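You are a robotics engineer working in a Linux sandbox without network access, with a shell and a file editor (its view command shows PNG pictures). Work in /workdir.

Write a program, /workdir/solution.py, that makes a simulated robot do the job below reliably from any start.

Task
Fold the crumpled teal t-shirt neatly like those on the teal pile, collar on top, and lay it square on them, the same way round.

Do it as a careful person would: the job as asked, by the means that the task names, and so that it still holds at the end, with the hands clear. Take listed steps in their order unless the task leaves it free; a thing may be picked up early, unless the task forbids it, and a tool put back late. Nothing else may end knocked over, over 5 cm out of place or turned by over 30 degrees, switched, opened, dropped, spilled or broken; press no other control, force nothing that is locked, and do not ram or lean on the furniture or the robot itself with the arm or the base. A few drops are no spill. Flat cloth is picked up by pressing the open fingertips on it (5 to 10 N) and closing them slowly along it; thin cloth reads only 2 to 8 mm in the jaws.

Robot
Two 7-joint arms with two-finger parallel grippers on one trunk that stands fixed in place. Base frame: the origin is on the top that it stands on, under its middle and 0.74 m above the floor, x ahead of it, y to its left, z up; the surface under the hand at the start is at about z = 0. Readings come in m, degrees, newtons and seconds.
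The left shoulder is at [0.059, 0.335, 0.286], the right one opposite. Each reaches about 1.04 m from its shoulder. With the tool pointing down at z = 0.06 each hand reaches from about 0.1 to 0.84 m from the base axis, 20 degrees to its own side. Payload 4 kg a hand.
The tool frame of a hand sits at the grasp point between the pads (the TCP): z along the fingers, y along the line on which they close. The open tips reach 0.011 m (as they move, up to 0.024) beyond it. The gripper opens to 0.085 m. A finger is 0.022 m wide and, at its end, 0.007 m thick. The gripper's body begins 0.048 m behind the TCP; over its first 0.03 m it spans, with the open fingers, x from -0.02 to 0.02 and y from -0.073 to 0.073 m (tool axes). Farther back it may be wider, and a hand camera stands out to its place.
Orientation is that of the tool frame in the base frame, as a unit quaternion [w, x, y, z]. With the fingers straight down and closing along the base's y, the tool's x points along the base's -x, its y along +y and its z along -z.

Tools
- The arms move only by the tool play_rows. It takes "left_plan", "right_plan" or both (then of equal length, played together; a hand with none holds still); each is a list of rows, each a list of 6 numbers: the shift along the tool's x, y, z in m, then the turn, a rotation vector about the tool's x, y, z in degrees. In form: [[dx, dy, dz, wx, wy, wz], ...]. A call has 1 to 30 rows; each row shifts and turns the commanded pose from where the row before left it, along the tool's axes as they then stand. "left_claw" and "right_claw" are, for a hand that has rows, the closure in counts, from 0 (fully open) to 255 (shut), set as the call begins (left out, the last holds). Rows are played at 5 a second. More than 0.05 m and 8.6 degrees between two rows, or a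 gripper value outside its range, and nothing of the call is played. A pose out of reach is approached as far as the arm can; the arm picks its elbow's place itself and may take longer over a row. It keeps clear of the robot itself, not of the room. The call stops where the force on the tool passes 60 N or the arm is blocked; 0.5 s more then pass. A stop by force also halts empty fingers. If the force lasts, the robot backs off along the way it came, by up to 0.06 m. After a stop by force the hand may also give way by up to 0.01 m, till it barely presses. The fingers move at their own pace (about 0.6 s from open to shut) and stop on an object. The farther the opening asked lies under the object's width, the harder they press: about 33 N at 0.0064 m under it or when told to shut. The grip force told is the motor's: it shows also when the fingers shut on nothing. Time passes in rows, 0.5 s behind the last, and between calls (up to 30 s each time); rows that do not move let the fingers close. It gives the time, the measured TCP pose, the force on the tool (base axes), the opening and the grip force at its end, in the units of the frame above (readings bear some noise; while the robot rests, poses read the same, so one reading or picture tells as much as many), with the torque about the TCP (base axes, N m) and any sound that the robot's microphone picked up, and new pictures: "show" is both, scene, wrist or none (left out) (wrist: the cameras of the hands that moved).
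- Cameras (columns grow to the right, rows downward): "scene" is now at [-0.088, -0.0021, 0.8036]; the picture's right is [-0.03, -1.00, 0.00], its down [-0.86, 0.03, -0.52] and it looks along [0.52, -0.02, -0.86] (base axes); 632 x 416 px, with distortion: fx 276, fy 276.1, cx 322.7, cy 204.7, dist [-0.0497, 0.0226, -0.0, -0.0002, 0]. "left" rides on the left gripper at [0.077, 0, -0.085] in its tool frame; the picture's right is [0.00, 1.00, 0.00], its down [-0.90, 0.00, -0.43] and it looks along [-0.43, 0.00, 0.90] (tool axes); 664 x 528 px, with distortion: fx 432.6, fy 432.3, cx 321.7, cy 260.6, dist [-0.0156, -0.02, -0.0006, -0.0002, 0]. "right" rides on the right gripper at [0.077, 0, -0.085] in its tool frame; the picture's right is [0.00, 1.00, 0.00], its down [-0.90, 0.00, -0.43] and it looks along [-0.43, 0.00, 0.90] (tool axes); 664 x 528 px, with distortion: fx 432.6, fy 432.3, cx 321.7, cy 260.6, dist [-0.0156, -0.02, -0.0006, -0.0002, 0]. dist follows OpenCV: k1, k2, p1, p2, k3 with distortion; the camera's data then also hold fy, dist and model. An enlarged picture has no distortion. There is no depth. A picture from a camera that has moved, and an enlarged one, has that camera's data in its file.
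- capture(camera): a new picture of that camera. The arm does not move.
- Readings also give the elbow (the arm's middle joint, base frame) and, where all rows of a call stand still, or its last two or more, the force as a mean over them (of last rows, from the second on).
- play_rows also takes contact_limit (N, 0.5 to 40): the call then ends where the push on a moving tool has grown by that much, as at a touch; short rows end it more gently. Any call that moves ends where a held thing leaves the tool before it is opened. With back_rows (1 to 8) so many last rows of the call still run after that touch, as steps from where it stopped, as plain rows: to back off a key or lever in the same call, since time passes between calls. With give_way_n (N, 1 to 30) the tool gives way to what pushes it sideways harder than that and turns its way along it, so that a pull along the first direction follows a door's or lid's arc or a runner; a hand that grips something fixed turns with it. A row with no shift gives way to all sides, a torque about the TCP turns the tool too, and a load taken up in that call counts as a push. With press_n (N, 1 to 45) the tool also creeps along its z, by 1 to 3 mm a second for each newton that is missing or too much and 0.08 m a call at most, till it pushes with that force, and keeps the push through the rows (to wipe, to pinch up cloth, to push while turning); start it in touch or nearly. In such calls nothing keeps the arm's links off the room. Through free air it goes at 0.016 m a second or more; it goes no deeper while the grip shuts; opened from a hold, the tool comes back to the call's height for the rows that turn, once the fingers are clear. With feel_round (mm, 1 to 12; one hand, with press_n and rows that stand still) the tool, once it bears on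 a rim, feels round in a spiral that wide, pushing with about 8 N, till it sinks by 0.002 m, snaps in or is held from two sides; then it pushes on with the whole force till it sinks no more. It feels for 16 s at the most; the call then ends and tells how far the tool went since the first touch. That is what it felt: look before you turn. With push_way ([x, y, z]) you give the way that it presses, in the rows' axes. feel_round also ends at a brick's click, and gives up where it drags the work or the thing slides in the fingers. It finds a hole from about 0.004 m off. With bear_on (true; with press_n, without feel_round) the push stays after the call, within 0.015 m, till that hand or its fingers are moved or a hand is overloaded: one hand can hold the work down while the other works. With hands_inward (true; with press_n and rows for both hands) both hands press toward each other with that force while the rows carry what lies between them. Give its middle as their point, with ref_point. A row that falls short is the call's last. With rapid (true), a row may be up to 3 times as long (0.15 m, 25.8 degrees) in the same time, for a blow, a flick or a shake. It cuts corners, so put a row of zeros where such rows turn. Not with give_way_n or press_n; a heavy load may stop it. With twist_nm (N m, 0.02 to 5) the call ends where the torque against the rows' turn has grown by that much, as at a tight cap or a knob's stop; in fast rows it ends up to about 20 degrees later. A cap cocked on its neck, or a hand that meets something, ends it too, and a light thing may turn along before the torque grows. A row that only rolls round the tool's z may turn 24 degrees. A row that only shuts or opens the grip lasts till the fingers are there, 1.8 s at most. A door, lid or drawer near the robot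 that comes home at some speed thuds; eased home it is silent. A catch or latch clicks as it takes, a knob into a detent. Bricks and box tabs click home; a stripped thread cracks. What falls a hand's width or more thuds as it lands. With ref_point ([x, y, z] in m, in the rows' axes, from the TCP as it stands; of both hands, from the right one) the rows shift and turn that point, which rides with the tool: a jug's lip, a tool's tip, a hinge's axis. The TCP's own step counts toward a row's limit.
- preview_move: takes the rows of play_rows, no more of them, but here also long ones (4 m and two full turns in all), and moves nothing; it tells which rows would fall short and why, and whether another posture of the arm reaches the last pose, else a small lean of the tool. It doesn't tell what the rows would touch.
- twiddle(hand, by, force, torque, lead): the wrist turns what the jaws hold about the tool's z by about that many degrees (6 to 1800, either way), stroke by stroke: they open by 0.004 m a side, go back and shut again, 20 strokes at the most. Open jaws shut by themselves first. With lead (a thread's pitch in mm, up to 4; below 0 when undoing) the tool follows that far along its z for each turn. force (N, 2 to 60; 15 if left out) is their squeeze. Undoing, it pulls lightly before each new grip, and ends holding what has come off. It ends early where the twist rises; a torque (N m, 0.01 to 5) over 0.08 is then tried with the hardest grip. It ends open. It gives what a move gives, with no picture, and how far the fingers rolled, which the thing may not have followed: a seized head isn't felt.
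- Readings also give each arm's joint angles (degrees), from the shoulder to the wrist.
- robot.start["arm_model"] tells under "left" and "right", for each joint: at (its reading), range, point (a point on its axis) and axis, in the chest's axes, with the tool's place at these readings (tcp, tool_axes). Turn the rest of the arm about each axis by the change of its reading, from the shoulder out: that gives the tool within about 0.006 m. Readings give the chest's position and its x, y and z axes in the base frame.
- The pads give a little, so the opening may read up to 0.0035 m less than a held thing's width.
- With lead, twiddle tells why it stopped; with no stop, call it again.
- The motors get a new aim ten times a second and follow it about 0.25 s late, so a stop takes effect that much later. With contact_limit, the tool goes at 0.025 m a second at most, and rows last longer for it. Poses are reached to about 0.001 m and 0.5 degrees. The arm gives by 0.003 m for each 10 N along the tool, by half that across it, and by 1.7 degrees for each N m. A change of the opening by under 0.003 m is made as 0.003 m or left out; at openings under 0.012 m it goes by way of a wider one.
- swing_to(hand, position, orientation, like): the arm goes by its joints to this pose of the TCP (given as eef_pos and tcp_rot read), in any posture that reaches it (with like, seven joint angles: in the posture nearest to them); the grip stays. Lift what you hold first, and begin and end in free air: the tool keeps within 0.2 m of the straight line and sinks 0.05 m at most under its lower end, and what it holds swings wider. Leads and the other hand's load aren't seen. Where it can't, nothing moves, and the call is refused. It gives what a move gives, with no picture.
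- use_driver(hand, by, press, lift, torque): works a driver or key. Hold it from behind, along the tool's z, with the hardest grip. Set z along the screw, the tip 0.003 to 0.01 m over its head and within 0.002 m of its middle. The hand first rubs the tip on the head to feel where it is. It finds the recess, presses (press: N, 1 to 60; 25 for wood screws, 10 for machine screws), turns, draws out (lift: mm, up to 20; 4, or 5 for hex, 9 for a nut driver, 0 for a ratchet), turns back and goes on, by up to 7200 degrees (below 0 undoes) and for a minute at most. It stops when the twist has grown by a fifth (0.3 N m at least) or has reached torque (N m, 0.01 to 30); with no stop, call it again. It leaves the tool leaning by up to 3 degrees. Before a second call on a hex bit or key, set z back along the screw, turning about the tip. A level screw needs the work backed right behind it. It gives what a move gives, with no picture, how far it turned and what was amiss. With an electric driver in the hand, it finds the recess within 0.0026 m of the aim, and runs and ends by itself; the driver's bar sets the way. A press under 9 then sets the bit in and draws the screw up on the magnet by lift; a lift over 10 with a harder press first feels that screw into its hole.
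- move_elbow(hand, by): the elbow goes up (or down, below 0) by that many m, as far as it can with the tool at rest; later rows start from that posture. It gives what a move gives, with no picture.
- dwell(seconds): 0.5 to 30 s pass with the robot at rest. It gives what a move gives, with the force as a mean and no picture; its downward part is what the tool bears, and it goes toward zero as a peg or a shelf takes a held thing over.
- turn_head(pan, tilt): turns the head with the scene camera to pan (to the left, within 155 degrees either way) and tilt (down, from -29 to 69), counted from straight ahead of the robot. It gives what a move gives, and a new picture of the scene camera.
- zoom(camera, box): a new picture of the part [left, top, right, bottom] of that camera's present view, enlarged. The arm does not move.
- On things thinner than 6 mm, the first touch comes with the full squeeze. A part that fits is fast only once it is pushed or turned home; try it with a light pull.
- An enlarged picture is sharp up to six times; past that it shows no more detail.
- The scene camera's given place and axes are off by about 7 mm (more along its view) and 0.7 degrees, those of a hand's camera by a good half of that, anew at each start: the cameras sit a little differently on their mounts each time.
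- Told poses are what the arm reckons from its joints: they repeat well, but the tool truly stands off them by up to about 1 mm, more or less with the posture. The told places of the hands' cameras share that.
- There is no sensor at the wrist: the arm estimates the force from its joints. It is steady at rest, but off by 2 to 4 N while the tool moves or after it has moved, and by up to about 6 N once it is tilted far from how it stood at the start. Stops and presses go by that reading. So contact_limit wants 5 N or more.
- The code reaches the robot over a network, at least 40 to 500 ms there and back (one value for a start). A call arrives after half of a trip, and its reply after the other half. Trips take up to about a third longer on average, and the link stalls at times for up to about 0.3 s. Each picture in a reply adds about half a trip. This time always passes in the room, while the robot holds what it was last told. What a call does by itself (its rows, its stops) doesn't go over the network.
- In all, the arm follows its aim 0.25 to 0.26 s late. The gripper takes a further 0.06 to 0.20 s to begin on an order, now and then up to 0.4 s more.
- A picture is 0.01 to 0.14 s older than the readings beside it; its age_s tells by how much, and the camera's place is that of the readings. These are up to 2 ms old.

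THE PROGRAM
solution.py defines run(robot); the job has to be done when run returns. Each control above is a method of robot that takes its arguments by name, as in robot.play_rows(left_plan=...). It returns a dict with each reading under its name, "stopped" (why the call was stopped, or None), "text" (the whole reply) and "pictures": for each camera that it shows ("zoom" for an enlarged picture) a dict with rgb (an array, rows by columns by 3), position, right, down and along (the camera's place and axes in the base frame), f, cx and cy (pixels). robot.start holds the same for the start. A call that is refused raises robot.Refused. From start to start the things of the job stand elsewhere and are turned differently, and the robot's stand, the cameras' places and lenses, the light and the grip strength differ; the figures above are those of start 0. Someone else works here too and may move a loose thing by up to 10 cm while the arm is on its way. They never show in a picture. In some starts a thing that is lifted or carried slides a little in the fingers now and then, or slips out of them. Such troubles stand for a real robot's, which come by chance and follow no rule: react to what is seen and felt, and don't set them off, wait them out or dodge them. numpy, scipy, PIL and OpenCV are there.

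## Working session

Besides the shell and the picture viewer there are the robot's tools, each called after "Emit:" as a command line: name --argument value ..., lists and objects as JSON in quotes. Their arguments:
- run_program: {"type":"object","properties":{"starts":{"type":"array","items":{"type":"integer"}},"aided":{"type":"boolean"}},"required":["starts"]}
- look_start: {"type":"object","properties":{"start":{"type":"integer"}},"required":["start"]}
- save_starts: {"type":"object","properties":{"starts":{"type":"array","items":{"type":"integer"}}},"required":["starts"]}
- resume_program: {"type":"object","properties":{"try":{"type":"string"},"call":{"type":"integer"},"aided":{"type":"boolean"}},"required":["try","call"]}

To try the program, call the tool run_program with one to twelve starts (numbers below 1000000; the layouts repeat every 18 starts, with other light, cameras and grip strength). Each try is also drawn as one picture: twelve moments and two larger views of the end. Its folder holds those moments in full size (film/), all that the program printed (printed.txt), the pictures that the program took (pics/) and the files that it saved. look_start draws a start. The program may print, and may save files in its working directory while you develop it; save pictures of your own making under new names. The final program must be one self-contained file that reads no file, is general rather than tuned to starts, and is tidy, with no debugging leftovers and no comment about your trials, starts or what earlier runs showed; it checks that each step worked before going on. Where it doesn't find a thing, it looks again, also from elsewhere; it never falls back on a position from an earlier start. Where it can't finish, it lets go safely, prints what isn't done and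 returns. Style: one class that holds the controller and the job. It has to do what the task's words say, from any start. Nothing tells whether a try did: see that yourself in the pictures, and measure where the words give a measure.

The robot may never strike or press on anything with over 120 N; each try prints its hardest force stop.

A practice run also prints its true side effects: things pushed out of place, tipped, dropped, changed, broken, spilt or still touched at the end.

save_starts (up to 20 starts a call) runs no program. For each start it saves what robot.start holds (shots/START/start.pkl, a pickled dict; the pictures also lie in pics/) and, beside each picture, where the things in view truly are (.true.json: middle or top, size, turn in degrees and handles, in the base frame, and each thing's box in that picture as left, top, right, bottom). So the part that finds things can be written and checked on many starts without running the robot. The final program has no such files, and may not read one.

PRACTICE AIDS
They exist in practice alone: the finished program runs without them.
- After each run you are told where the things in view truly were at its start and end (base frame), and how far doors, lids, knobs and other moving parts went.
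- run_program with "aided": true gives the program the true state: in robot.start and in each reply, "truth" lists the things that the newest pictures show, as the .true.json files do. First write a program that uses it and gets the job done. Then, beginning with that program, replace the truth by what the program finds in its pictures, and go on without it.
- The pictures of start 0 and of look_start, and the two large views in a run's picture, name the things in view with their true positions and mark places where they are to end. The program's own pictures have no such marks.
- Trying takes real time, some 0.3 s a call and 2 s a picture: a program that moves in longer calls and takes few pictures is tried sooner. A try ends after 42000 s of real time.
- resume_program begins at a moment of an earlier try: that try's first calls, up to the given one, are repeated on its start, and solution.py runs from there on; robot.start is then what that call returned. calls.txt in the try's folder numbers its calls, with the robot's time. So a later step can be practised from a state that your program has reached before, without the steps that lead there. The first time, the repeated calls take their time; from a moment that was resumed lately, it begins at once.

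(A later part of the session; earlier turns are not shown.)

```bash
cd /workdir/dev; cat lg.sh; for s in 596 598 600 601 603 612 615 617 622 629 625; do echo "--- $s"; grep -E "FRAME|SQUARE" /workdir/runs/012_start$s/log.txt | tail -5 | cut -c1-330; done
```

```text
#!/bin/bash
# lg.sh run start [from-pattern] : compact log
d=/workdir/runs/$1_start$2/log.txt; [ $1 = m ] && d=/tmp/m_start$2/log.txt
awk -v p="${3:-.}" '$0~p{on=1} on' $d | grep -v '^[0-9]* \(t=\|zoom\|capture\|swing_to\|turn_head\)' | grep -v '^   \(line\|spread\|flat\):' | sed -e "s/{'own_corners.*lies_open'/open/" | uniq | cut -c1-${4:-200}
--- 596
   FRAME o=[ 0.165 -0.22 ] a=58.7 L=0.425 W=0.313 neck=0.014 res=1.8 left=[156. 157. 158. 203. 170.] right=[152. 157. 156. 198. 156.] out=[48, 42] drop=[17. 17.]
   FRAME o=[ 0.182 -0.24 ] a=58.1 L=0.430 W=0.249 neck=0.052 res=2.1 left=[120. 125. 128. 125. 124.] right=[126. 124. 124. 166. 139.] out=[3, 43] drop=[1430.   14.]
   FRAME o=[ 0.149 -0.222] a=58.2 L=0.430 W=0.166 neck=0.006 res=1.8 left=[85. 83. 83. 81. 79.] right=[85. 83. 80. 78. 78.] out=[2, 6] drop=[388.  17.]
   FRAME o=[ 0.27  -0.044] a=61.7 L=0.210 W=0.176 neck=0.002 res=2.6 left=[88. 88. 89. 86. 86.] right=[87. 88. 89. 87. 90.] out=[1, 2] drop=[ 0. 13.]
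   SQUARE True {'name': 'teal t-shirt', 'centre': [0.244, 0.547, 0.056], 'corners': [[0.344, 0.626, 0.055], [0.152, 0.645, 0.051], [0.137, 0.461, 0.061], [0.348, 0.469, 0.051]], 'top_z': 0.078, 'own_corners': [[0.153, 0.487, 0.047], [0.161, 0.639, 0.043], [0.196, 0.595, 0.057], [0.213, 0.528, 0.046]], 'lies_open': 0.28, 'neck': 
--- 598
   FRAME o=[0.262 0.205] a=-73.5 L=0.424 W=0.322 neck=0.002 res=3.1 left=[164. 160. 162. 187. 180.] right=[160. 162. 162. 193. 156.] out=[31, 38] drop=[14. 19.]
   FRAME o=[0.24  0.213] a=-75.4 L=0.435 W=0.261 neck=0.042 res=2.5 left=[127. 131. 130. 128. 126.] right=[131. 131. 130. 165. 148.] out=[2, 38] drop=[16. 15.]
   FRAME o=[0.286 0.222] a=-74.2 L=0.433 W=0.164 neck=-0.004 res=2.6 left=[79. 82. 83. 82. 80.] right=[80. 82. 78. 76. 79.] out=[2, 3] drop=[ 16. 320.]
   FRAME o=[0.341 0.026] a=-78.2 L=0.221 W=0.170 neck=0.012 res=3.4 left=[81. 84. 86. 86. 91.] right=[80. 81. 86. 86. 69.] out=[6, 4] drop=[38. 13.]
   SQUARE False {'name': 'teal t-shirt', 'centre': [0.15, -0.636, 0.056], 'corners': [[0.063, -0.72, 0.058], [0.273, -0.708, 0.051], [0.247, -0.53, 0.044], [0.032, -0.575, 0.058]], 'top_z': 0.081, 'own_corners': [[0.213, -0.587, 0.048], [0.239, -0.707, 0.052], [0.233, -0.675, 0.051], [0.191, -0.642, 0.047]], 'lies_open': 0.28, '
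--- 600
   FRAME o=[ 0.196 -0.226] a=59.5 L=0.434 W=0.309 neck=0.008 res=3.1 left=[152. 155. 156. 193. 171.] right=[153. 155. 159. 211. 184.] out=[40, 52] drop=[25. 13.]
   FRAME o=[ 0.216 -0.24 ] a=57.6 L=0.435 W=0.249 neck=0.050 res=4.5 left=[122. 124. 124. 122. 128.] right=[125. 124. 125. 174. 150.] out=[7, 49] drop=[33. 13.]
   FRAME o=[ 0.187 -0.226] a=59.9 L=0.431 W=0.160 neck=-0.004 res=2.4 left=[80. 80. 80. 79. 80.] right=[80. 80. 79. 79. 82.] out=[2, 3] drop=[18. 32.]
   FRAME o=[ 0.294 -0.049] a=59.6 L=0.218 W=0.165 neck=0.000 res=2.6 left=[84. 82. 83. 83. 86.] right=[80. 81. 83. 83. 82.] out=[3, 2] drop=[14. 19.]
   SQUARE True {'name': 'teal t-shirt', 'centre': [0.297, 0.545, 0.055], 'corners': [[0.395, 0.626, 0.049], [0.185, 0.632, 0.056], [0.186, 0.453, 0.05], [0.405, 0.47, 0.062]], 'top_z': 0.078, 'own_corners': [[0.219, 0.506, 0.049], [0.2, 0.595, 0.053], [0.292, 0.592, 0.056], [0.264, 0.536, 0.046]], 'lies_open': 0.28, 'neck': [0.1
--- 601
   FRAME o=[0.209 0.176] a=-61.1 L=0.427 W=0.317 neck=0.012 res=3.4 left=[158. 159. 160. 208. 163.] right=[154. 158. 158. 203. 161.] out=[48, 45] drop=[23. 20.]
   FRAME o=[0.185 0.164] a=-61.2 L=0.424 W=0.251 neck=0.048 res=2.5 left=[123. 126. 127. 125. 122.] right=[122. 126. 124. 174. 129.] out=[2, 49] drop=[172.  16.]
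   FRAME o=[0.211 0.189] a=-59.5 L=0.429 W=0.162 neck=-0.004 res=2.2 left=[80. 81. 82. 77. 72.] right=[83. 81. 77. 76. 79.] out=[2, 5] drop=[ 82. 354.]
   FRAME o=[0.321 0.011] a=-61.9 L=0.220 W=0.160 neck=0.002 res=2.8 left=[80. 80. 80. 79. 84.] right=[82. 80. 80. 80. 82.] out=[6, 2] drop=[23. 24.]
   SQUARE True {'name': 'teal t-shirt', 'centre': [0.291, 0.394, 0.056], 'corners': [[0.392, 0.472, 0.051], [0.177, 0.471, 0.049], [0.178, 0.307, 0.049], [0.393, 0.315, 0.055]], 'top_z': 0.081, 'own_corners': [[0.221, 0.367, 0.049], [0.207, 0.453, 0.048], [0.259, 0.414, 0.054], [0.259, 0.413, 0.047]], 'lies_open': 0.27, 'neck': 
--- 603
   FRAME o=[ 0.217 -0.233] a=52.7 L=0.432 W=0.308 neck=0.010 res=5.4 left=[154. 154. 158. 198. 161.] right=[150. 154. 154. 175. 129.] out=[45, 25] drop=[27. 16.]
   FRAME o=[ 0.234 -0.247] a=50.2 L=0.430 W=0.240 neck=0.056 res=5.6 left=[121. 120. 119. 121. 125.] right=[121. 121. 117. 139.  88.] out=[6, 24] drop=[1430.   13.]
   FRAME o=[ 0.213 -0.235] a=54.0 L=0.430 W=0.170 neck=0.010 res=3.8 left=[86. 85. 83. 82. 83.] right=[85. 85. 81. 80. 92.] out=[6, 10] drop=[421.  15.]
   FRAME o=[ 0.34  -0.069] a=54.4 L=0.218 W=0.169 neck=0.014 res=5.1 left=[86. 83. 85. 88. 92.] right=[82. 84. 85. 85. 81.] out=[8, 3] drop=[16. 16.]
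   SQUARE True {'name': 'teal t-shirt', 'centre': [0.355, 0.347, 0.056], 'corners': [[0.45, 0.428, 0.049], [0.249, 0.438, 0.059], [0.238, 0.285, 0.07], [0.456, 0.267, 0.05]], 'top_z': 0.084, 'own_corners': [[0.274, 0.316, 0.058], [0.237, 0.39, 0.049], [0.359, 0.398, 0.057], [0.313, 0.324, 0.054]], 'lies_open': 0.26, 'neck': [0.2
--- 612
   FRAME o=[ 0.237 -0.248] a=58.1 L=0.432 W=0.238 neck=0.042 res=2.5 left=[118. 119. 119. 118. 120.] right=[121. 119. 119. 153. 143.] out=[1, 38] drop=[42. 14.]
   FRAME o=[ 0.244 -0.254] a=57.7 L=0.435 W=0.236 neck=0.042 res=2.4 left=[117. 118. 119. 119. 121.] right=[116. 118. 118. 147. 134.] out=[2, 30] drop=[52. 15.]
   FRAME o=[ 0.224 -0.241] a=60.2 L=0.433 W=0.173 neck=0.002 res=2.5 left=[86. 86. 84. 82. 84.] right=[85. 87. 84. 84. 84.] out=[3, 3] drop=[16. 15.]
   FRAME o=[ 0.335 -0.06 ] a=62.7 L=0.213 W=0.171 neck=0.002 res=3.1 left=[85. 86. 86. 86. 85.] right=[85. 85. 86. 85. 85.] out=[1, 1] drop=[8. 7.]
   SQUARE True {'name': 'teal t-shirt', 'centre': [0.341, 0.447, 0.055], 'corners': [[0.438, 0.531, 0.056], [0.233, 0.54, 0.059], [0.234, 0.366, 0.054], [0.443, 0.366, 0.06]], 'top_z': 0.075, 'own_corners': [[0.249, 0.392, 0.051], [0.243, 0.514, 0.059], [0.306, 0.497, 0.052], [0.291, 0.396, 0.058]], 'lies_open': 0.28, 'neck': [0
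--- 615
   FRAME o=[0.369 0.089] a=-104.1 L=0.426 W=0.317 neck=0.008 res=5.5 left=[159. 158. 160. 199. 173.] right=[156. 159. 159. 212. 148.] out=[43, 55] drop=[17. 17.]
   FRAME o=[0.352 0.1  ] a=-106.0 L=0.432 W=0.251 neck=0.044 res=5.4 left=[123. 126. 126. 124. 126.] right=[125. 126. 126. 180. 128.] out=[2, 58] drop=[17. 16.]
   FRAME o=[0.394 0.085] a=-106.0 L=0.429 W=0.154 neck=-0.002 res=5.0 left=[75. 77. 76. 77. 77.] right=[76. 78. 81. 76. 76.] out=[2, 5] drop=[ 26. 211.]
   FRAME o=[ 0.334 -0.116] a=-106.1 L=0.207 W=0.159 neck=0.000 res=3.8 left=[82. 80. 80. 79. 76.] right=[82. 81. 79. 75. 75.] out=[2, 3] drop=[59. 99.]
   SQUARE True {'name': 'teal t-shirt', 'centre': [0.29, 0.293, 0.054], 'corners': [[0.388, 0.372, 0.057], [0.189, 0.373, 0.057], [0.188, 0.203, 0.047], [0.4, 0.221, 0.053]], 'top_z': 0.076, 'own_corners': [[0.19, 0.262, 0.046], [0.189, 0.342, 0.048], [0.278, 0.328, 0.055], [0.25, 0.345, 0.057]], 'lies_open': 0.25, 'neck': [0.18
--- 617
   FRAME o=[ 0.164 -0.059] a=-1.0 L=0.431 W=0.318 neck=0.014 res=1.2 left=[160. 158. 160. 196. 177.] right=[157. 158. 160. 196. 161.] out=[38, 38] drop=[12. 13.]
   FRAME o=[ 0.162 -0.081] a=-2.2 L=0.429 W=0.251 neck=0.050 res=1.2 left=[123. 126. 125. 122. 121.] right=[123. 125. 125. 166. 129.] out=[4, 42] drop=[1429.   11.]
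   FRAME o=[ 0.162 -0.052] a=-0.0 L=0.432 W=0.170 neck=0.004 res=2.6 left=[85. 86. 87. 83. 82.] right=[84. 85. 82. 80. 82.] out=[3, 3] drop=[75. 21.]
   FRAME o=[ 0.379 -0.053] a=1.3 L=0.211 W=0.176 neck=-0.004 res=3.3 left=[89. 89. 88. 85. 85.] right=[90. 89. 87. 86. 88.] out=[1, 2] drop=[3. 7.]
   SQUARE True {'name': 'teal t-shirt', 'centre': [0.339, 0.243, 0.055], 'corners': [[0.44, 0.323, 0.052], [0.226, 0.323, 0.06], [0.233, 0.155, 0.066], [0.443, 0.16, 0.061]], 'top_z': 0.077, 'own_corners': [[0.243, 0.19, 0.047], [0.245, 0.301, 0.047], [0.328, 0.298, 0.05], [0.31, 0.234, 0.047]], 'lies_open': 0.28, 'neck': [0.225
--- 622
   FRAME o=[ 0.143 -0.039] a=-29.4 L=0.421 W=0.308 neck=0.010 res=2.7 left=[155. 153. 154. 179. 156.] right=[155. 155. 154. 214. 136.] out=[35, 60] drop=[16. 20.]
   FRAME o=[ 0.118 -0.05 ] a=-30.9 L=0.435 W=0.251 neck=0.048 res=3.8 left=[127. 126. 126. 121. 123.] right=[127. 126. 126. 183. 144.] out=[1, 59] drop=[219.  18.]
   FRAME o=[ 0.132 -0.024] a=-28.2 L=0.432 W=0.169 neck=-0.002 res=3.2 left=[87. 85. 85. 79. 78.] right=[83. 85. 84. 81. 82.] out=[3, 2] drop=[32. 40.]
   FRAME o=[ 0.321 -0.124] a=-28.8 L=0.211 W=0.175 neck=-0.004 res=3.8 left=[87. 88. 88. 87. 87.] right=[88. 88. 87. 86. 89.] out=[1, 2] drop=[ 6. 21.]
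   SQUARE True {'name': 'teal t-shirt', 'centre': [0.29, 0.393, 0.055], 'corners': [[0.383, 0.477, 0.049], [0.173, 0.457, 0.05], [0.191, 0.29, 0.058], [0.393, 0.318, 0.056]], 'top_z': 0.076, 'own_corners': [[0.195, 0.361, 0.047], [0.196, 0.438, 0.046], [0.277, 0.427, 0.058], [0.249, 0.435, 0.062]], 'lies_open': 0.27, 'neck': [0.
--- 629
   FRAME o=[0.398 0.155] a=-107.1 L=0.439 W=0.244 neck=0.040 res=5.6 left=[121. 122. 120. 121. 123.] right=[121. 123. 124. 172. 141.] out=[3, 49] drop=[28. 18.]
   FRAME o=[0.424 0.149] a=-105.6 L=0.434 W=0.165 neck=-0.002 res=4.4 left=[82. 82. 81. 82. 82.] right=[81. 82. 76. 75. 82.] out=[1, 4] drop=[19. 49.]
   FRAME o=[ 0.36  -0.058] a=-102.5 L=0.212 W=0.169 neck=-0.012 res=4.1 left=[83. 84. 85. 84. 80.] right=[82. 84. 85. 84. 84.] out=[1, 1] drop=[   2. 1212.]
   FRAME o=[ 0.365 -0.057] a=-103.1 L=0.212 W=0.171 neck=0.006 res=4.0 left=[80. 84. 86. 86. 85.] right=[81. 85. 86. 86. 86.] out=[2, 1] drop=[25. 12.]
   SQUARE True {'name': 'teal t-shirt', 'centre': [0.145, -0.542, 0.056], 'corners': [[0.049, -0.615, 0.056], [0.252, -0.634, 0.053], [0.252, -0.458, 0.058], [0.04, -0.475, 0.052]], 'top_z': 0.081, 'own_corners': [[0.231, -0.485, 0.043], [0.247, -0.591, 0.045], [0.158, -0.579, 0.055], [0.178, -0.538, 0.046]], 'lies_open': 0.26, 
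--- 625
   FRAME o=[0.478 0.041] a=133.1 L=0.429 W=0.255 neck=0.048 res=5.1 left=[128. 127. 126. 123. 126.] right=[128. 127. 126. 158. 122.] out=[2, 31] drop=[214.  20.]
   FRAME o=[0.453 0.011] a=134.9 L=0.429 W=0.169 neck=0.008 res=4.7 left=[86. 85. 83. 85. 89.] right=[83. 85. 85. 84. 86.] out=[5, 2] drop=[45. 20.]
   FRAME o=[0.314 0.156] a=134.2 L=0.214 W=0.170 neck=0.008 res=4.0 left=[85. 85. 86. 88. 84.] right=[88. 84. 86. 86. 87.] out=[3, 2] drop=[45. 13.]
   FRAME o=[0.314 0.156] a=134.2 L=0.214 W=0.170 neck=0.008 res=4.1 left=[84. 85. 85. 88. 84.] right=[88. 84. 85. 86. 87.] out=[3, 2] drop=[43. 13.]
   FRAME o=[0.314 0.156] a=134.2 L=0.213 W=0.170 neck=0.010 res=4.0 left=[85. 85. 86. 87. 84.] right=[87. 84. 85. 86. 87.] out=[3, 2] drop=[56. 11.]
```

```bash
cd /workdir/dev; grep -vE "^[0-9]+ (zoom|capture)" /workdir/runs/012_start609/log.txt | cut -c1-260 | sed -n 1,200p | grep -E "==|SAY|flat:|folding cost|rough|front_faces|LOOK|o=0.00" | cut -c1-330
```

```text
== survey
   flat: [ 0.15 -0.09]-15:27.8 [ 0.3  -0.06]-75:31.7 [ 0.35 -0.4 ]90:92.1 [ 0.52 -0.1 ]-165:94.2 [ 0.45 -0.36]120:97.0 [ 0.31 -0.39]75:97.8 [ 0.19 -0.16]0:98.1 [ 0.54 -0.24]-180:98.2 [ 0.12 -0.07]-30:100.7 [ 0.19 -0.11]-45:101.7 [ 0.46 -0.09]-120:102.1 [ 0.38 
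   LOOK 24 at=[0.311, -0.281] area=0.033 print=0.0000 {'own_corners': [[0.287, -0.277], [0.338, -0.321], [0.37, -0.348], [0.22, -0.23]], 'neck': [0.344, -0.387], 'lies_open': 0.24, 'top_z': 0.073}
== draw_out
28 t=73.6 w=527 n=1  l: [ 0.201 -0.226  0.002] [-10.  -0.  -0.] F[ 0. -1.  4.] o=0.0072 e[0.18 0.01 0.54] j[ 70  53  -9  78  10  49 -72]
29 t=81.0 w=806 n=30  l: [0.498 0.102 0.054] [-10.  -0.   0.] F[-1. -1. -1.] o=0.0068 e[0.31 0.23 0.61] j[ 22  40  -8  94   8  46 -23]
30 t=82.0 w=851 n=1  l: [0.513 0.128 0.027] [-10.  -0.   0.] F[-1. -1. -0.] o=0.0068 e[0.33 0.24 0.59] j[ 19  43  -8  95   8  42 -20]
== take_far_tip
   LOOK 31 at=[0.44, -0.069] area=0.046 print=0.0000 {'own_corners': [[0.374, -0.031], [0.378, -0.156], [0.382, -0.269], [0.534, 0.125]], 'neck': [0.393, -0.049], 'lies_open': 0.31, 'top_z': 0.054}
35 t=88.5 w=1073 n=1  r: [ 0.394 -0.257  0.002] [-17.   1.   0.] F[ 1.  2. 12.] o=0.0027 e[ 0.29 -0.27  0.63] j[ 15  34   4 127  -9  18 -20]
36 t=92.6 w=1228 n=13  l: [ 0.339 -0.009  0.362] [ 7. -0. -0.] F[ 0. -0. -2.] o=0.0068 e[0.16 0.25 0.69] j[ 43  18 -12  71   3  91 -60] r: [ 0.338 -0.41   0.36 ] [-0. -3.  1.] F[1. 0. 1.] o=0.0027 e[ 0.05 -0.34  0.71] j[ 4 -2 20 94  0 90 16]
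37 t=94.7 w=1295 n=5 stopped in row 4 (left hand): the force on the tool changed  l: [0.339 0.016 0.361] [ 7. -0. -0.] F[-1. -4. -0.] o=0.0072 e[0.14 0.26 0.69] j[ 40  15 -11  75   2  90 -57] r: [ 0.337 -0.435  0.359] [-0. -3.  1.] F[0. 1. 1.] o=0.0027 e[ 0.06
   front_faces_robot False
39 t=100.9 w=1513 n=23  l: [ 0.432 -0.046  0.01 ] [22. -0.  0.] F[-2. -3.  0.] o=0.0068 e[0.3  0.13 0.57] j[ 40  48  -9  88   9  45 -75] r: [ 0.545 -0.472  0.008] [15.  0.  0.] F[-1.  2. -1.] o=0.0027 e[ 0.37 -0.35  0.57] j[ -3  47  21  94 -23  43  50]
   LOOK 45 at=[0.39, -0.256] area=0.098 print=0.0000 {'own_corners': [[0.235, -0.126], [0.252, -0.405], [0.54, -0.478], [0.45, -0.037]], 'neck': [0.404, -0.267], 'lies_open': 0.65, 'top_z': 0.038}
== spread_by_hem
50 t=136.0 w=1849 n=1  l: [ 0.246 -0.142  0.004] [ 96.   2. -12.] F[2. 0. 8.] o=0.0046 e[0.31 0.13 0.56] j[ 40  50 -41 107  59  32 146] r: [ 0.265 -0.395  0.005] [-77.  -3.  15.] F[ 3.  0. 17.] o=0.0034 e[ 0.29 -0.41  0.63] j[-18  34  23 141 -52  29  11]
51 t=141.0 w=1984 n=16  l: [ 0.336 -0.083  0.464] [134.   8.  -8.] F[-0. -1. -1.] o=0.0042 e[0.2  0.24 0.67] j[ 34  24 -48  50  25 101 155] r: [ 0.338 -0.338  0.465] [-82.   3. -20.] F[-2. -1.  2.] o=0.0027 e[ 0.04 -0.35  0.71] j[  47   -4   22   81   22  108 
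   front_faces_robot False
53 t=149.4 w=2307 n=30  l: [ 0.192 -0.332  0.034] [-142.  -12.    0.] F[ 1.  0. -2.] o=0.0042 e[ 0.23 -0.03  0.43] j[ 65  71 -32  37  19  79  60] r: [ 0.443 -0.398  0.036] [-7.  7. 22.] F[ 1. -0. -1.] o=0.0023 e[ 0.3  -0.42  0.62] j[-20  37  14 116 -47  44  63
54 t=150.5 w=2341 n=1  l: [ 0.187 -0.351  0.01 ] [-145.  -10.   -2.] F[-0. -1. -1.] o=0.0042 e[ 0.23 -0.04  0.41] j[ 66  73 -32  36  20  75  62] r: [ 0.438 -0.417  0.013] [-7.  8. 24.] F[ 1. -0. -2.] o=0.0023 e[ 0.31 -0.46  0.6 ] j[-26  42  12 115 -49  44  70]
   LOOK 61 at=[0.36, -0.203] area=0.135 print=0.0007 {'own_corners': [[0.166, -0.378], [0.441, -0.432], [0.554, -0.172], [0.212, -0.072]], 'neck': [0.416, -0.007], 'lies_open': 0.89, 'top_z': 0.034}
   rough 0.67 lays 1 1
== spread_by_hem
65 t=177.2 w=2528 n=1  l: [ 0.446 -0.422  0.008] [145.  26. -19.] F[-0.  1.  5.] o=0.0042 e[ 0.25 -0.03  0.4 ] j[ 63  74 -23  40  54  48 120] r: [ 0.185 -0.37   0.006] [-37. -19.  15.] F[ 2.  0. 17.] o=0.0015 e[ 0.31 -0.39  0.62] j[-13  37  20 142 -29  31  24]
66 t=181.5 w=2699 n=27 stopped in row 18 (right hand): the held thing left the tool l: [ 0.418 -0.197  0.39 ] [-134.    9.  -13.] F[-1.  0. -2.] o=0.003 e[0.25 0.15 0.62] j[ 45  38 -32  39  23  91  69] r: [ 0.237 -0.385  0.389] [40. -8. 23.] F[ 0. -1. -0.] o=0
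SAY Starting this step again: stopped in row 18 (right hand): the held thing left the tool; the commanded pose is now the measured one
== let_go
67 t=184.4 w=2807 n=10  l: [ 0.429 -0.115  0.07 ] [-143.   -2.   -2.] F[-0. -0.  0.] o=0.003 e[0.34 0.15 0.55] j[ 34  52 -31  73  24  61  77] r: [ 0.247 -0.304  0.07 ] [ 58. -10.   6.] F[ 1. -1.  1.] o=0.0 e[ 0.19 -0.39  0.68] j[-22  20 -24 139   2  33  55]
   LOOK 74 at=[0.379, -0.16] area=0.033 print=0.0000 {'own_corners': [[0.436, -0.144], [0.422, -0.12], [0.466, -0.06], [0.365, -0.303]], 'neck': [0.373, -0.131], 'lies_open': 0.23, 'top_z': 0.111}
== draw_out
78 t=202.5 w=3059 n=1  r: [ 0.37  -0.282  0.002] [106.   1.   0.] F[-1. -2. 15.] o=0.0034 e[ 0.29 -0.35  0.64] j[ -2  34 -15 132  30  16  67]
79 t=209.4 w=3256 n=30  r: [ 0.406 -0.43   0.052] [105.   0.  -0.] F[ 0. -1. -1.] o=0.0034 e[ 0.24 -0.44  0.65] j[-31  30 -20 121  19  32 103]
80 t=210.2 w=3281 n=1  r: [ 0.413 -0.459  0.024] [105.   0.  -0.] F[-1.  1. -0.] o=0.0034 e[ 0.26 -0.47  0.63] j[-33  35 -18 119  21  29 105]
== take_far_tip
   LOOK 81 at=[0.363, -0.206] area=0.070 print=0.0009 {'own_corners': [[0.33, -0.247], [0.361, -0.045], [0.259, -0.047], [0.416, -0.484]], 'neck': [0.351, -0.246], 'lies_open': 0.48, 'top_z': 0.043}
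85 t=223.0 w=3648 n=1  l: [ 0.266 -0.054  0.004] [-1.  0. -1.] F[-2. -3.  9.] o=0.0065 e[0.17 0.08 0.61] j[ 67  40   8 110 -11  30 -51]
   LOOK 90 at=[0.363, -0.207] area=0.070 print=0.0010 {'own_corners': [[0.33, -0.248], [0.361, -0.045], [0.256, -0.053], [0.416, -0.484]], 'neck': [0.352, -0.246], 'lies_open': 0.48, 'top_z': 0.044}
94 t=241.0 w=4234 n=1  l: [ 0.394 -0.025  0.004] [ 1.  1. -0.] F[-1. -3. 11.] o=0.0034 e[0.24 0.1  0.59] j[ 54  44  11  99 -13  37 -37]
95 t=244.9 w=4324 n=12  l: [ 0.337 -0.01   0.359] [-1.  0. -0.] F[ 1. -0. -1.] o=0.0034 e[0.13 0.22 0.69] j[ 61  17  15  73  -4  91 -45] r: [ 0.338 -0.408  0.359] [103.  -3.   0.] F[ 0. -0. -0.] o=0.0034 e[ 0.05 -0.33  0.71] j[-44  -1 -28  93   0  90 119]
96 t=248.0 w=4389 n=5 stopped in row 5 (left hand): the force on the tool changed  l: [0.336 0.037 0.359] [-2.  0. -0.] F[-0. -4. -1.] o=0.0034 e[0.11 0.26 0.7 ] j[ 58  12  15  80  -3  89 -42] r: [ 0.337 -0.456  0.359] [103.  -3.   1.] F[-0.  3.  0.] o=0.0034 
   front_faces_robot True
98 t=253.4 w=4531 n=20  l: [ 0.151 -0.1    0.01 ] [13. -0.  0.] F[ 1. -3. -1.] o=0.0034 e[0.09 0.06 0.61] j[ 86  40  11 107 -13  34 -80] r: [ 0.274 -0.571  0.012] [114.  -5.  -3.] F[0. 2. 0.] o=0.0034 e[ 0.2  -0.51  0.64] j[-50  33 -11 128  29  24 129]
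   LOOK 105 at=[0.255, -0.284] area=0.072 print=0.0000 {'own_corners': [[0.373, -0.256], [0.162, -0.088], [0.305, -0.144], [0.257, -0.555]], 'neck': [0.357, -0.381], 'lies_open': 0.5, 'top_z': 0.029}
== spread_by_hem
109 t=282.5 w=4757 n=1  l: [ 0.166 -0.093  0.004] [-39.  -0.  -1.] F[-3. -2. 15.] o=0.0027 e[0.12 0.07 0.61] j[ 77  40   3 109  -5  30 -32] r: [ 0.371 -0.249  0.004] [-39.   0.   0.] F[-4. -4. 19.] o=0.0023 e[ 0.29 -0.3   0.64] j[  8  34  -9 130  16  17 -69]
110 t=286.9 w=4824 n=17  l: [ 0.338 -0.08   0.465] [-90.  -0. -12.] F[-1. -1. -1.] o=0.0023 e[0.16 0.22 0.68] j[ 50  20  -1  49  -8 101  37] r: [ 0.337 -0.34   0.465] [-82.   3. -21.] F[-0. -0.  1.] o=0.0023 e[ 0.03 -0.34  0.71] j[  0  -3 -20  80  20 106 -97]
   front_faces_robot True
112 t=294.6 w=4934 n=30  l: [ 0.19  -0.333  0.034] [-15.  -2.  -8.] F[ 0.  0. -1.] o=0.0023 e[ 0.15 -0.01  0.51] j[ 76  57  -1  61  -4  54 -60] r: [ 0.447 -0.398  0.037] [-7.  6. 23.] F[-0. -1. -2.] o=0.0023 e[ 0.23 -0.56  0.6 ] j[-52  43 -33 113  -3  34  22]
113 t=295.5 w=4949 n=1  l: [ 0.185 -0.353  0.012] [-15.  -3. -11.] F[ 0. -1.  0.] o=0.0023 e[ 0.15 -0.02  0.5 ] j[ 76  60  -2  60  -4  50 -60] r: [ 0.442 -0.417  0.014] [-7.  7. 25.] F[-1.  1. -0.] o=0.0023 e[ 0.23 -0.59  0.57] j[-56  48 -33 112  -2  33  26]
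   LOOK 119 at=[0.358, -0.206] area=0.119 print=0.0000 {'own_corners': [[0.44, -0.419], [0.19, -0.327], [0.212, -0.141], [0.583, -0.156]], 'neck': [0.384, -0.007], 'lies_open': 0.8, 'top_z': 0.031}
   rough 1.92 lays 1 2
== spread_by_hem
123 t=323.1 w=5099 n=1  l: [ 0.186 -0.347  0.006] [ -1. -12.   0.] F[0. 2. 8.] o=0.0034 e[ 0.18 -0.05  0.41] j[ 73  73  -5  32  -7  79 -72] r: [ 0.451 -0.417  0.002] [-16.   0.   1.] F[-0.  2. 12.] o=0.0046 e[ 0.3  -0.45  0.61] j[-25  40 -17 115  22  28 -24]
124 t=327.6 w=5143 n=19  l: [ 0.339 -0.073  0.465] [-90.   0. -12.] F[ 0. -0. -0.] o=0.0023 e[0.18 0.24 0.68] j[ 40  21 -19  50   0 100  33] r: [ 0.338 -0.346  0.464] [-84.   2. -18.] F[-1. -2.  1.] o=0.0042 e[ 0.03 -0.33  0.71] j[-16  -3 -30  79  17 106 -94]
   front_faces_robot True
126 t=335.1 w=5215 n=30  l: [ 0.179 -0.349  0.009] [-15.  -3. -10.] F[ 0. -0. -1.] o=0.0023 e[ 0.18 -0.02  0.49] j[ 71  61 -14  61  10  50 -68] r: [ 0.447 -0.42   0.014] [-9.  7. 28.] F[ 0.  1. -1.] o=0.0034 e[ 0.2  -0.65  0.53] j[-66  56 -47 110  16  36   8]
   LOOK 132 at=[0.366, -0.203] area=0.134 print=0.0000 {'own_corners': [[0.44, -0.439], [0.203, -0.339], [0.229, -0.054], [0.524, -0.159]], 'neck': [0.424, 0.001], 'lies_open': 0.89, 'top_z': 0.031}
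   rough 1.20 lays 2 3
== spread_by_hem
136 t=363.4 w=5346 n=1  l: [ 0.196 -0.343  0.004] [-3. -9.  0.] F[-0. -0.  8.] o=0.0034 e[ 0.2  -0.05  0.41] j[ 71  72 -14  34   5  77 -74] r: [ 0.444 -0.428  0.002] [-20.   4.  -0.] F[ 0.  1. 11.] o=0.0034 e[ 0.29 -0.46  0.62] j[-28  38 -17 120  28  22 -32]
137 t=367.7 w=5403 n=17  l: [ 0.339 -0.079  0.463] [-90.  -0. -12.] F[-0. -1. -2.] o=0.003 e[0.2  0.25 0.67] j[ 33  23 -35  48   8 101  28] r: [ 0.337 -0.342  0.465] [-82.   3. -21.] F[-1. -0.  1.] o=0.0034 e[ 0.03 -0.32  0.71] j[-25  -3 -42  79  19 106 -94]
   front_faces_robot True
139 t=375.4 w=5488 n=30  l: [ 0.19  -0.331  0.033] [-17.  -3.  -8.] F[-0. -0. -2.] o=0.003 e[ 0.22 -0.    0.5 ] j[ 66  61 -25  60  21  57 -71] r: [ 0.448 -0.398  0.037] [-7.  6. 23.] F[-1.  2. -1.] o=0.0034 e[ 0.19 -0.64  0.54] j[-65  53 -56 113  29  37  -9]
140 t=376.4 w=5508 n=1  l: [ 0.185 -0.351  0.009] [-18.  -5. -10.] F[-0. -0. -1.] o=0.003 e[ 0.22 -0.01  0.47] j[ 66  64 -26  58  20  54 -69] r: [ 0.443 -0.417  0.014] [-7.  7. 26.] F[ 0.  0. -1.] o=0.0034 e[ 0.18 -0.66  0.51] j[-68  58 -54 112  30  37  -5]
   LOOK 147 at=[0.355, -0.201] area=0.123 print=0.0000 {'own_corners': [[0.449, -0.438], [0.187, -0.373], [0.232, -0.082], [0.503, -0.132]], 'neck': [0.388, 0.004], 'lies_open': 0.82, 'top_z': 0.026}
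   rough 1.75 lays 3 4
== draw_out
151 t=400.9 w=5614 n=1  r: [ 0.192 -0.363  0.007] [ 48. -20. -23.] F[-2. -1. 20.] o=0.0042 e[ 0.33 -0.29  0.6 ] j[  9  41 -15 141  42  35 -17]
152 t=408.4 w=5704 n=30  r: [ 0.39  -0.377  0.108] [54.  0.  0.] F[-1.  1.  1.] o=0.0042 e[ 0.23 -0.2   0.65] j[-147  -30 -118  121  -35   50  104]
153 t=409.6 w=5717 n=3  r: [ 0.413 -0.46   0.024] [54.  0.  0.] F[-0. -0.  1.] o=0.0042 e[ 0.34 -0.26  0.59] j[-169  -43 -129  118  -51   44  127]
== take_far_tip
   LOOK 154 at=[0.385, -0.222] area=0.047 print=0.0000 {'own_corners': [[0.347, -0.306], [0.403, -0.476], [0.365, -0.252], [0.401, -0.078]], 'neck': [0.299, -0.078], 'lies_open': 0.31, 'top_z': 0.057}
```

```bash
cd /workdir/dev; grep -E "==|SAY|flat:|folding cost|rough|not clear|no plan|pile \{|FRAME" /workdir/runs/012_start625/log.txt | uniq | cut -c1-300 | sed -n 1,75p
```

```text
== survey
   pile {'centre': [0.549, 0.36], 'length': 0.222, 'width': 0.183, 'angle': 136.164, 'top': 0.037, 'mark': [0.591, 0.318], 'origin': [0.629, 0.283], 'printed': 0.001} [([0.548, 0.361, 0.031], 46.0), ([0.547, 0.358, 0.01], 44.0)]
   not clear 0.0 l.joint=-0.002@37/38[  0.29   0.19   0.46 -90.     0.     0.  ]
   not clear 0.0 l.joint=-0.002@50/51[  0.29   0.19   0.46 -90.     0.     0.  ]
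   not clear 0.0 l.pile=-0.001@17/37[ 0.61  0.2   0.   75.    0.    0.  ]
   not clear 0.0 l.pile=-0.001@17/37[   0.61    0.2     0.   -105.      0.      0.  ]
   not clear 0.0 l.pile=-0.001@24/44[ 0.61  0.2   0.   75.    0.    0.  ]
   not clear 0.0 l.pile=-0.001@24/44[   0.61    0.2     0.   -105.      0.      0.  ]
   not clear 0.0 l.pile=-0.001@17/36[ 0.61  0.2   0.   75.    0.    0.  ]
   not clear 0.0 l.pile=-0.001@17/36[   0.61    0.2     0.   -105.      0.      0.  ]
   not clear 0.0 l.pile=-0.001@24/43[ 0.61  0.2   0.   75.    0.    0.  ]
   not clear 0.0 l.pile=-0.001@24/43[   0.61    0.2     0.   -105.      0.      0.  ]
   not clear 0.0 l.pile=-0.001@24/44[   0.61    0.2     0.   -105.      0.      0.  ]
   not clear 0.0 l.pile=-0.001@17/38[   0.61    0.2     0.   -105.      0.      0.  ]
   not clear 0.0 l.pile=-0.001@24/44[ 0.61  0.2   0.   75.    0.    0.  ]
   not clear 0.0 l.pile=-0.001@17/38[ 0.61  0.2   0.   75.    0.    0.  ]
   not clear 0.0 l.pile=-0.001@17/36[ 0.61  0.2   0.   75.    0.    0.  ]
   not clear 0.0 l.pile=-0.001@17/37[   0.61    0.2     0.   -105.      0.      0.  ]
   not clear 0.0 l.pile=-0.001@24/43[ 0.61  0.2   0.   75.    0.    0.  ]
   not clear 0.0 l.pile=-0.001@24/45[   0.61    0.2     0.   -105.      0.      0.  ]
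   flat: [0.21 0.24]-60:16.3 [ 0.24 -0.16]75:20.1 [0.21 0.24]-45:20.5 [0.21 0.21]-75:22.0 [ 0.29 -0.14]90:22.4 [0.44 0.23]-135:93.9 [0.51 0.05]150:94.0 [0.16 0.03]30:94.9 [ 0.32 -0.11]105:96.7 [0.46 0.15]-150:96.9 [ 0.25 -0.07]60:97.7 [0.45 0.04]135:98.9 [ 0.2  -0.01]45:100.6 [0.49 0.09]-165:100.9 [
== draw_out
== take_far_tip
== spread_by_hem
   not clear 0.0 gap=-0.001@21/45[  0.35   0.34   0.43   9.     3.38 -21.2 ][  0.08   0.26   0.43   8.5  -13.53  31.33]
   not clear 0.0 l.joint=-0.000@11/44[  0.26   0.37   0.46  60.   -10.39   6.  ]
   not clear 0.0 l.joint=-0.007@7/42[  0.12   0.14   0.46 100.   -36.5  -17.61] r.joint=-0.007@12/42[  0.1   -0.16   0.45  92.   -32.19   4.88]
   rough 0.93 lays 1 1
   FRAME o=[0.199 0.261] a=-58.9 L=0.434 W=0.318 neck=-0.014 res=2.7 left=[153. 160. 159. 191. 177.] right=[160. 159. 159. 203. 182.] out=[38, 49] drop=[20. 16.]
== spread_by_hem
   not clear 0.0 l.trunk=-0.088@64/94[  0.03   0.02   0.45 -40.   -16.91  -1.48] l.joint=-0.089@64/94[  0.03   0.02   0.45 -40.   -16.91  -1.48]
   not clear 0.0 gap=-0.004@63/88[  0.35   0.34   0.43   9.     3.38 -21.2 ][  0.08   0.26   0.43  13.5  -12.14  34.12]
   not clear 0.0 l.joint=-0.000@51/96[  0.29   0.18   0.46 -90.     0.     0.  ] gap=-0.010@69/96[   0.35    0.35    0.45 -156.      1.63   -3.65][  0.08   0.27   0.45  12.   -14.39  38.86]
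   not clear 0.0 gap=-0.004@68/93[  0.35   0.34   0.43   9.     3.38 -21.2 ][  0.08   0.26   0.43 193.5  -12.14  34.12]
   not clear 0.0 l.joint=-0.001@51/94[  0.29   0.18   0.46 -90.     0.     0.  ] gap=-0.011@68/94[   0.35    0.35    0.45 -156.      1.63   -3.65][  0.08   0.27   0.45 192.   -14.39  38.86]
   not clear 0.0 l.trunk=-0.092@76/96[  0.2    0.16   0.26 -60.    -4.77   4.87] l.space=-0.035@69/96[  0.03   0.07   0.42 -69.   -11.27   4.24] l.joint=-0.077@64/96[  0.01   0.06   0.45 -57.   -24.15  -1.37] r.joint=-0.012@64/96[  0.16  -0.19   0.45 112.   -31.24  13.26]
   not clear 0.0 l.joint=-0.006@56/90[  0.27   0.29   0.46 -91.67 -10.02 -14.96] gap=-0.006@66/90[   0.24    0.45    0.45 -117.     -2.77  -12.05][ 0.04  0.25  0.45 48.   -2.45 33.15]
   not clear 0.0 gap=-0.003@17/42[  0.35   0.34   0.44  10.     2.89 -22.41][  0.08   0.27   0.44  10.   -13.48  35.15]
   rough 1.95 lays 2 2
   FRAME o=[0.469 0.017] a=136.1 L=0.439 W=0.315 neck=0.016 res=10.7 left=[159. 157. 152. 201. 137.] right=[158. 157. 152. 205. 129.] out=[56, 62] drop=[30. 30.]
== spread_by_hem
   not clear 0.0 l.space=-0.044@65/91[  0.04   0.03   0.42 -39.   -10.14   1.78] l.joint=-0.045@63/91[  0.03   0.02   0.45 -38.   -16.84  -2.07]
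   not clear 0.0 l.space=-0.044@69/95[  0.04   0.03   0.42 -39.   -10.14   1.78] l.joint=-0.046@65/95[  0.03   0.02   0.45 -38.   -16.84  -2.07]
   not clear 0.0 gap=-0.001@53/78[  0.35   0.34   0.43   9.     3.38 -21.2 ][  0.08   0.26   0.43  13.5  -12.14  34.12]
   not clear 0.0 gap=-0.006@70/94[   0.35    0.33    0.43 -154.     -1.17  -11.07][ 0.08  0.26  0.43 17.   -6.54 30.16]
   not clear 0.0 gap=-0.001@65/90[  0.35   0.34   0.43   9.     3.38 -21.2 ][  0.08   0.26   0.43 193.5  -12.14  34.12]
   not clear 0.0 gap=-0.006@68/93[   0.35    0.33    0.43 -154.     -1.17  -11.07][  0.08   0.26   0.43 197.    -6.54  30.16]
   not clear 0.0 l.space=-0.045@69/95[  0.06   0.08   0.39 -66.    -8.62   6.65] l.joint=-0.036@63/95[  0.01   0.06   0.45 -57.   -24.15  -1.37] r.joint=-0.013@63/95[  0.16  -0.19   0.45 112.   -31.24  13.26]
   not clear 0.0 gap=-0.004@19/43[  0.36   0.33   0.42   6.    -0.47 -24.18][ 0.08  0.25  0.42  8.   -8.71 26.04]
   rough 1.05 lays 3 3
   FRAME o=[0.459 0.025] a=134.3 L=0.431 W=0.321 neck=0.014 res=5.8 left=[159. 161. 159. 193. 174.] right=[161. 161. 160. 189. 154.] out=[34, 30] drop=[19. 22.]
   folding cost 15.566792167176041
== fold_side 1.0 0.099 0.092
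   rough 35.72 lays 3 3
   FRAME o=[0.478 0.041] a=133.1 L=0.429 W=0.255 neck=0.048 res=5.1 left=[128. 127. 126. 123. 126.] right=[128. 127. 126. 158. 122.] out=[2, 31] drop=[214.  20.]
== fold_side -1.0 0.042 0.032
   rough 35.72 lays 3 3
   FRAME o=[0.453 0.011] a=134.9 L=0.429 W=0.169 neck=0.008 res=4.7 left=[86. 85. 83. 85. 89.] right=[83. 85. 85. 84. 86.] out=[5, 2] drop=[45. 20.]
== fold_hem
   not clear 0.0 gap=-0.002@44/53[  0.24   0.32   0.05  38.92 -12.45 -10.05][  0.15   0.22   0.05 224.92   2.12   2.12]
   rough 30.34 lays 3 3
   FRAME o=[0.314 0.156] a=134.2 L=0.214 W=0.170 neck=0.008 res=4.0 left=[85. 85. 86. 88. 84.] right=[88. 84. 86. 86. 87.] out=[3, 2] drop=[45. 13.]
== put_on_pile
   pile {'centre': [0.549, 0.359], 'length': 0.222, 'width': 0.183, 'angle': 135.903, 'top': 0.037, 'mark': [0.591, 0.317], 'origin': [0.628, 0.282], 'printed': 0.001} [([0.548, 0.361, 0.031], 46.0), ([0.547, 0.358, 0.01], 44.0)]
   not clear 0.0 l.space=-0.149@45/86[  0.2    0.32   0.28  -0.34 -12.19 -31.93] l.joint=-0.090@64/86[   0.46    0.49    0.28 -119.24   -0.46   -0.48] gap=-0.027@40/86[ 0.18  0.28  0.28 18.24 -6.66 -6.55][  0.3    0.32   0.28  18.24 -14.6   32.29]
   not clear 0.0 l.space=-0.119@45/87[  0.28   0.32   0.28  -0.34  -9.19 -31.95] l.joint=-0.025@67/87[   0.49    0.5     0.28 -134.1    -0.7    -0.72] gap=-0.025@40/87[ 0.23  0.28  0.28 18.24 -4.91 -6.56][  0.34   0.32   0.28  18.24 -13.44  30.53]
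   not clear 0.0 l.space=-0.145@45/85[  0.2    0.31   0.28  -0.34 -12.19 -31.93] l.joint=-0.072@64/85[   0.47    0.48    0.28 -119.24   -0.45   -2.48] gap=-0.027@40/85[ 0.18  0.28  0.28 18.24 -6.66 -6.55][  0.3    0.31   0.28  18.24 -14.6   32.02]
   not clear 0.0 l.space=-0.115@45/85[  0.29   0.31   0.28  -0.34  -6.17 -28.96] l.joint=-0.022@66/85[   0.51    0.49    0.28 -134.1    -0.7    -0.72] gap=-0.021@40/85[ 0.23  0.28  0.28 18.24 -3.15 -4.82][  0.35   0.31   0.28  18.24 -13.44  30.26]
   not clear -0.008 l.space=-0.149@45/86[  0.2    0.32   0.28  -0.34 -12.19 -31.93] l.joint=-0.090@64/86[   0.46    0.49    0.28 -119.24   -0.46   -0.48] gap=-0.027@40/86[ 0.18  0.28  0.28 18.24 -6.66 -6.55][  0.3    0.32   0.28  18.24 -14.6   32.29]
   not clear -0.008 l.space=-0.119@45/87[  0.28   0.32   0.28  -0.34  -9.19 -31.95] l.joint=-0.025@67/87[   0.49    0.5     0.28 -134.1    -0.7    -0.72] gap=-0.025@40/87[ 0.23  0.28  0.28 18.24 -4.91 -6.56][  0.34   0.32   0.28  18.24 -13.44  30.53]
   not clear -0.008 l.space=-0.145@45/85[  0.2    0.31   0.28  -0.34 -12.19 -31.93] l.joint=-0.072@64/85[   0.47    0.48    0.28 -119.24   -0.45   -2.48] gap=-0.027@40/85[ 0.18  0.28  0.28 18.24 -6.66 -6.55][  0.3    0.31   0.28  18.24 -14.6   32.02]
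   not clear -0.008 l.space=-0.115@45/85[  0.29   0.31   0.28  -0.34  -6.17 -28.96] l.joint=-0.022@66/85[   0.51    0.49    0.28 -134.1    -0.7    -0.72] gap=-0.021@40/85[ 0.23  0.28  0.28 18.24 -3.15 -4.82][  0.35   0.31   0.28  18.24 -13.44  30.26]
   not clear 0.0 l.space=-0.092@46/87[  0.28   0.32   0.28  -0.34 -14.18 -29.92] l.joint=-0.018@70/87[   0.49    0.5     0.28 -128.1    -2.98    1.06] gap=-0.011@40/87[ 0.22  0.27  0.28 20.24 -4.16  0.16][  0.34   0.32   0.28  20.24 -21.72  40.23]
   not clear 0.0 gap=-0.017@45/83[  0.23   0.35   0.28 -15.2  -18.4    7.6 ][  0.34   0.32   0.28 -23.2  -25.62  37.5 ]
   not clear 0.0 l.space=-0.087@46/85[  0.29   0.31   0.28  -0.34 -14.18 -29.92] l.joint=-0.014@68/85[   0.51    0.49    0.28 -129.1    -2.33    1.89] gap=-0.012@40/85[ 0.23  0.27  0.28 20.24 -4.16  0.16][  0.34   0.31   0.28  20.24 -21.72  39.98]
```

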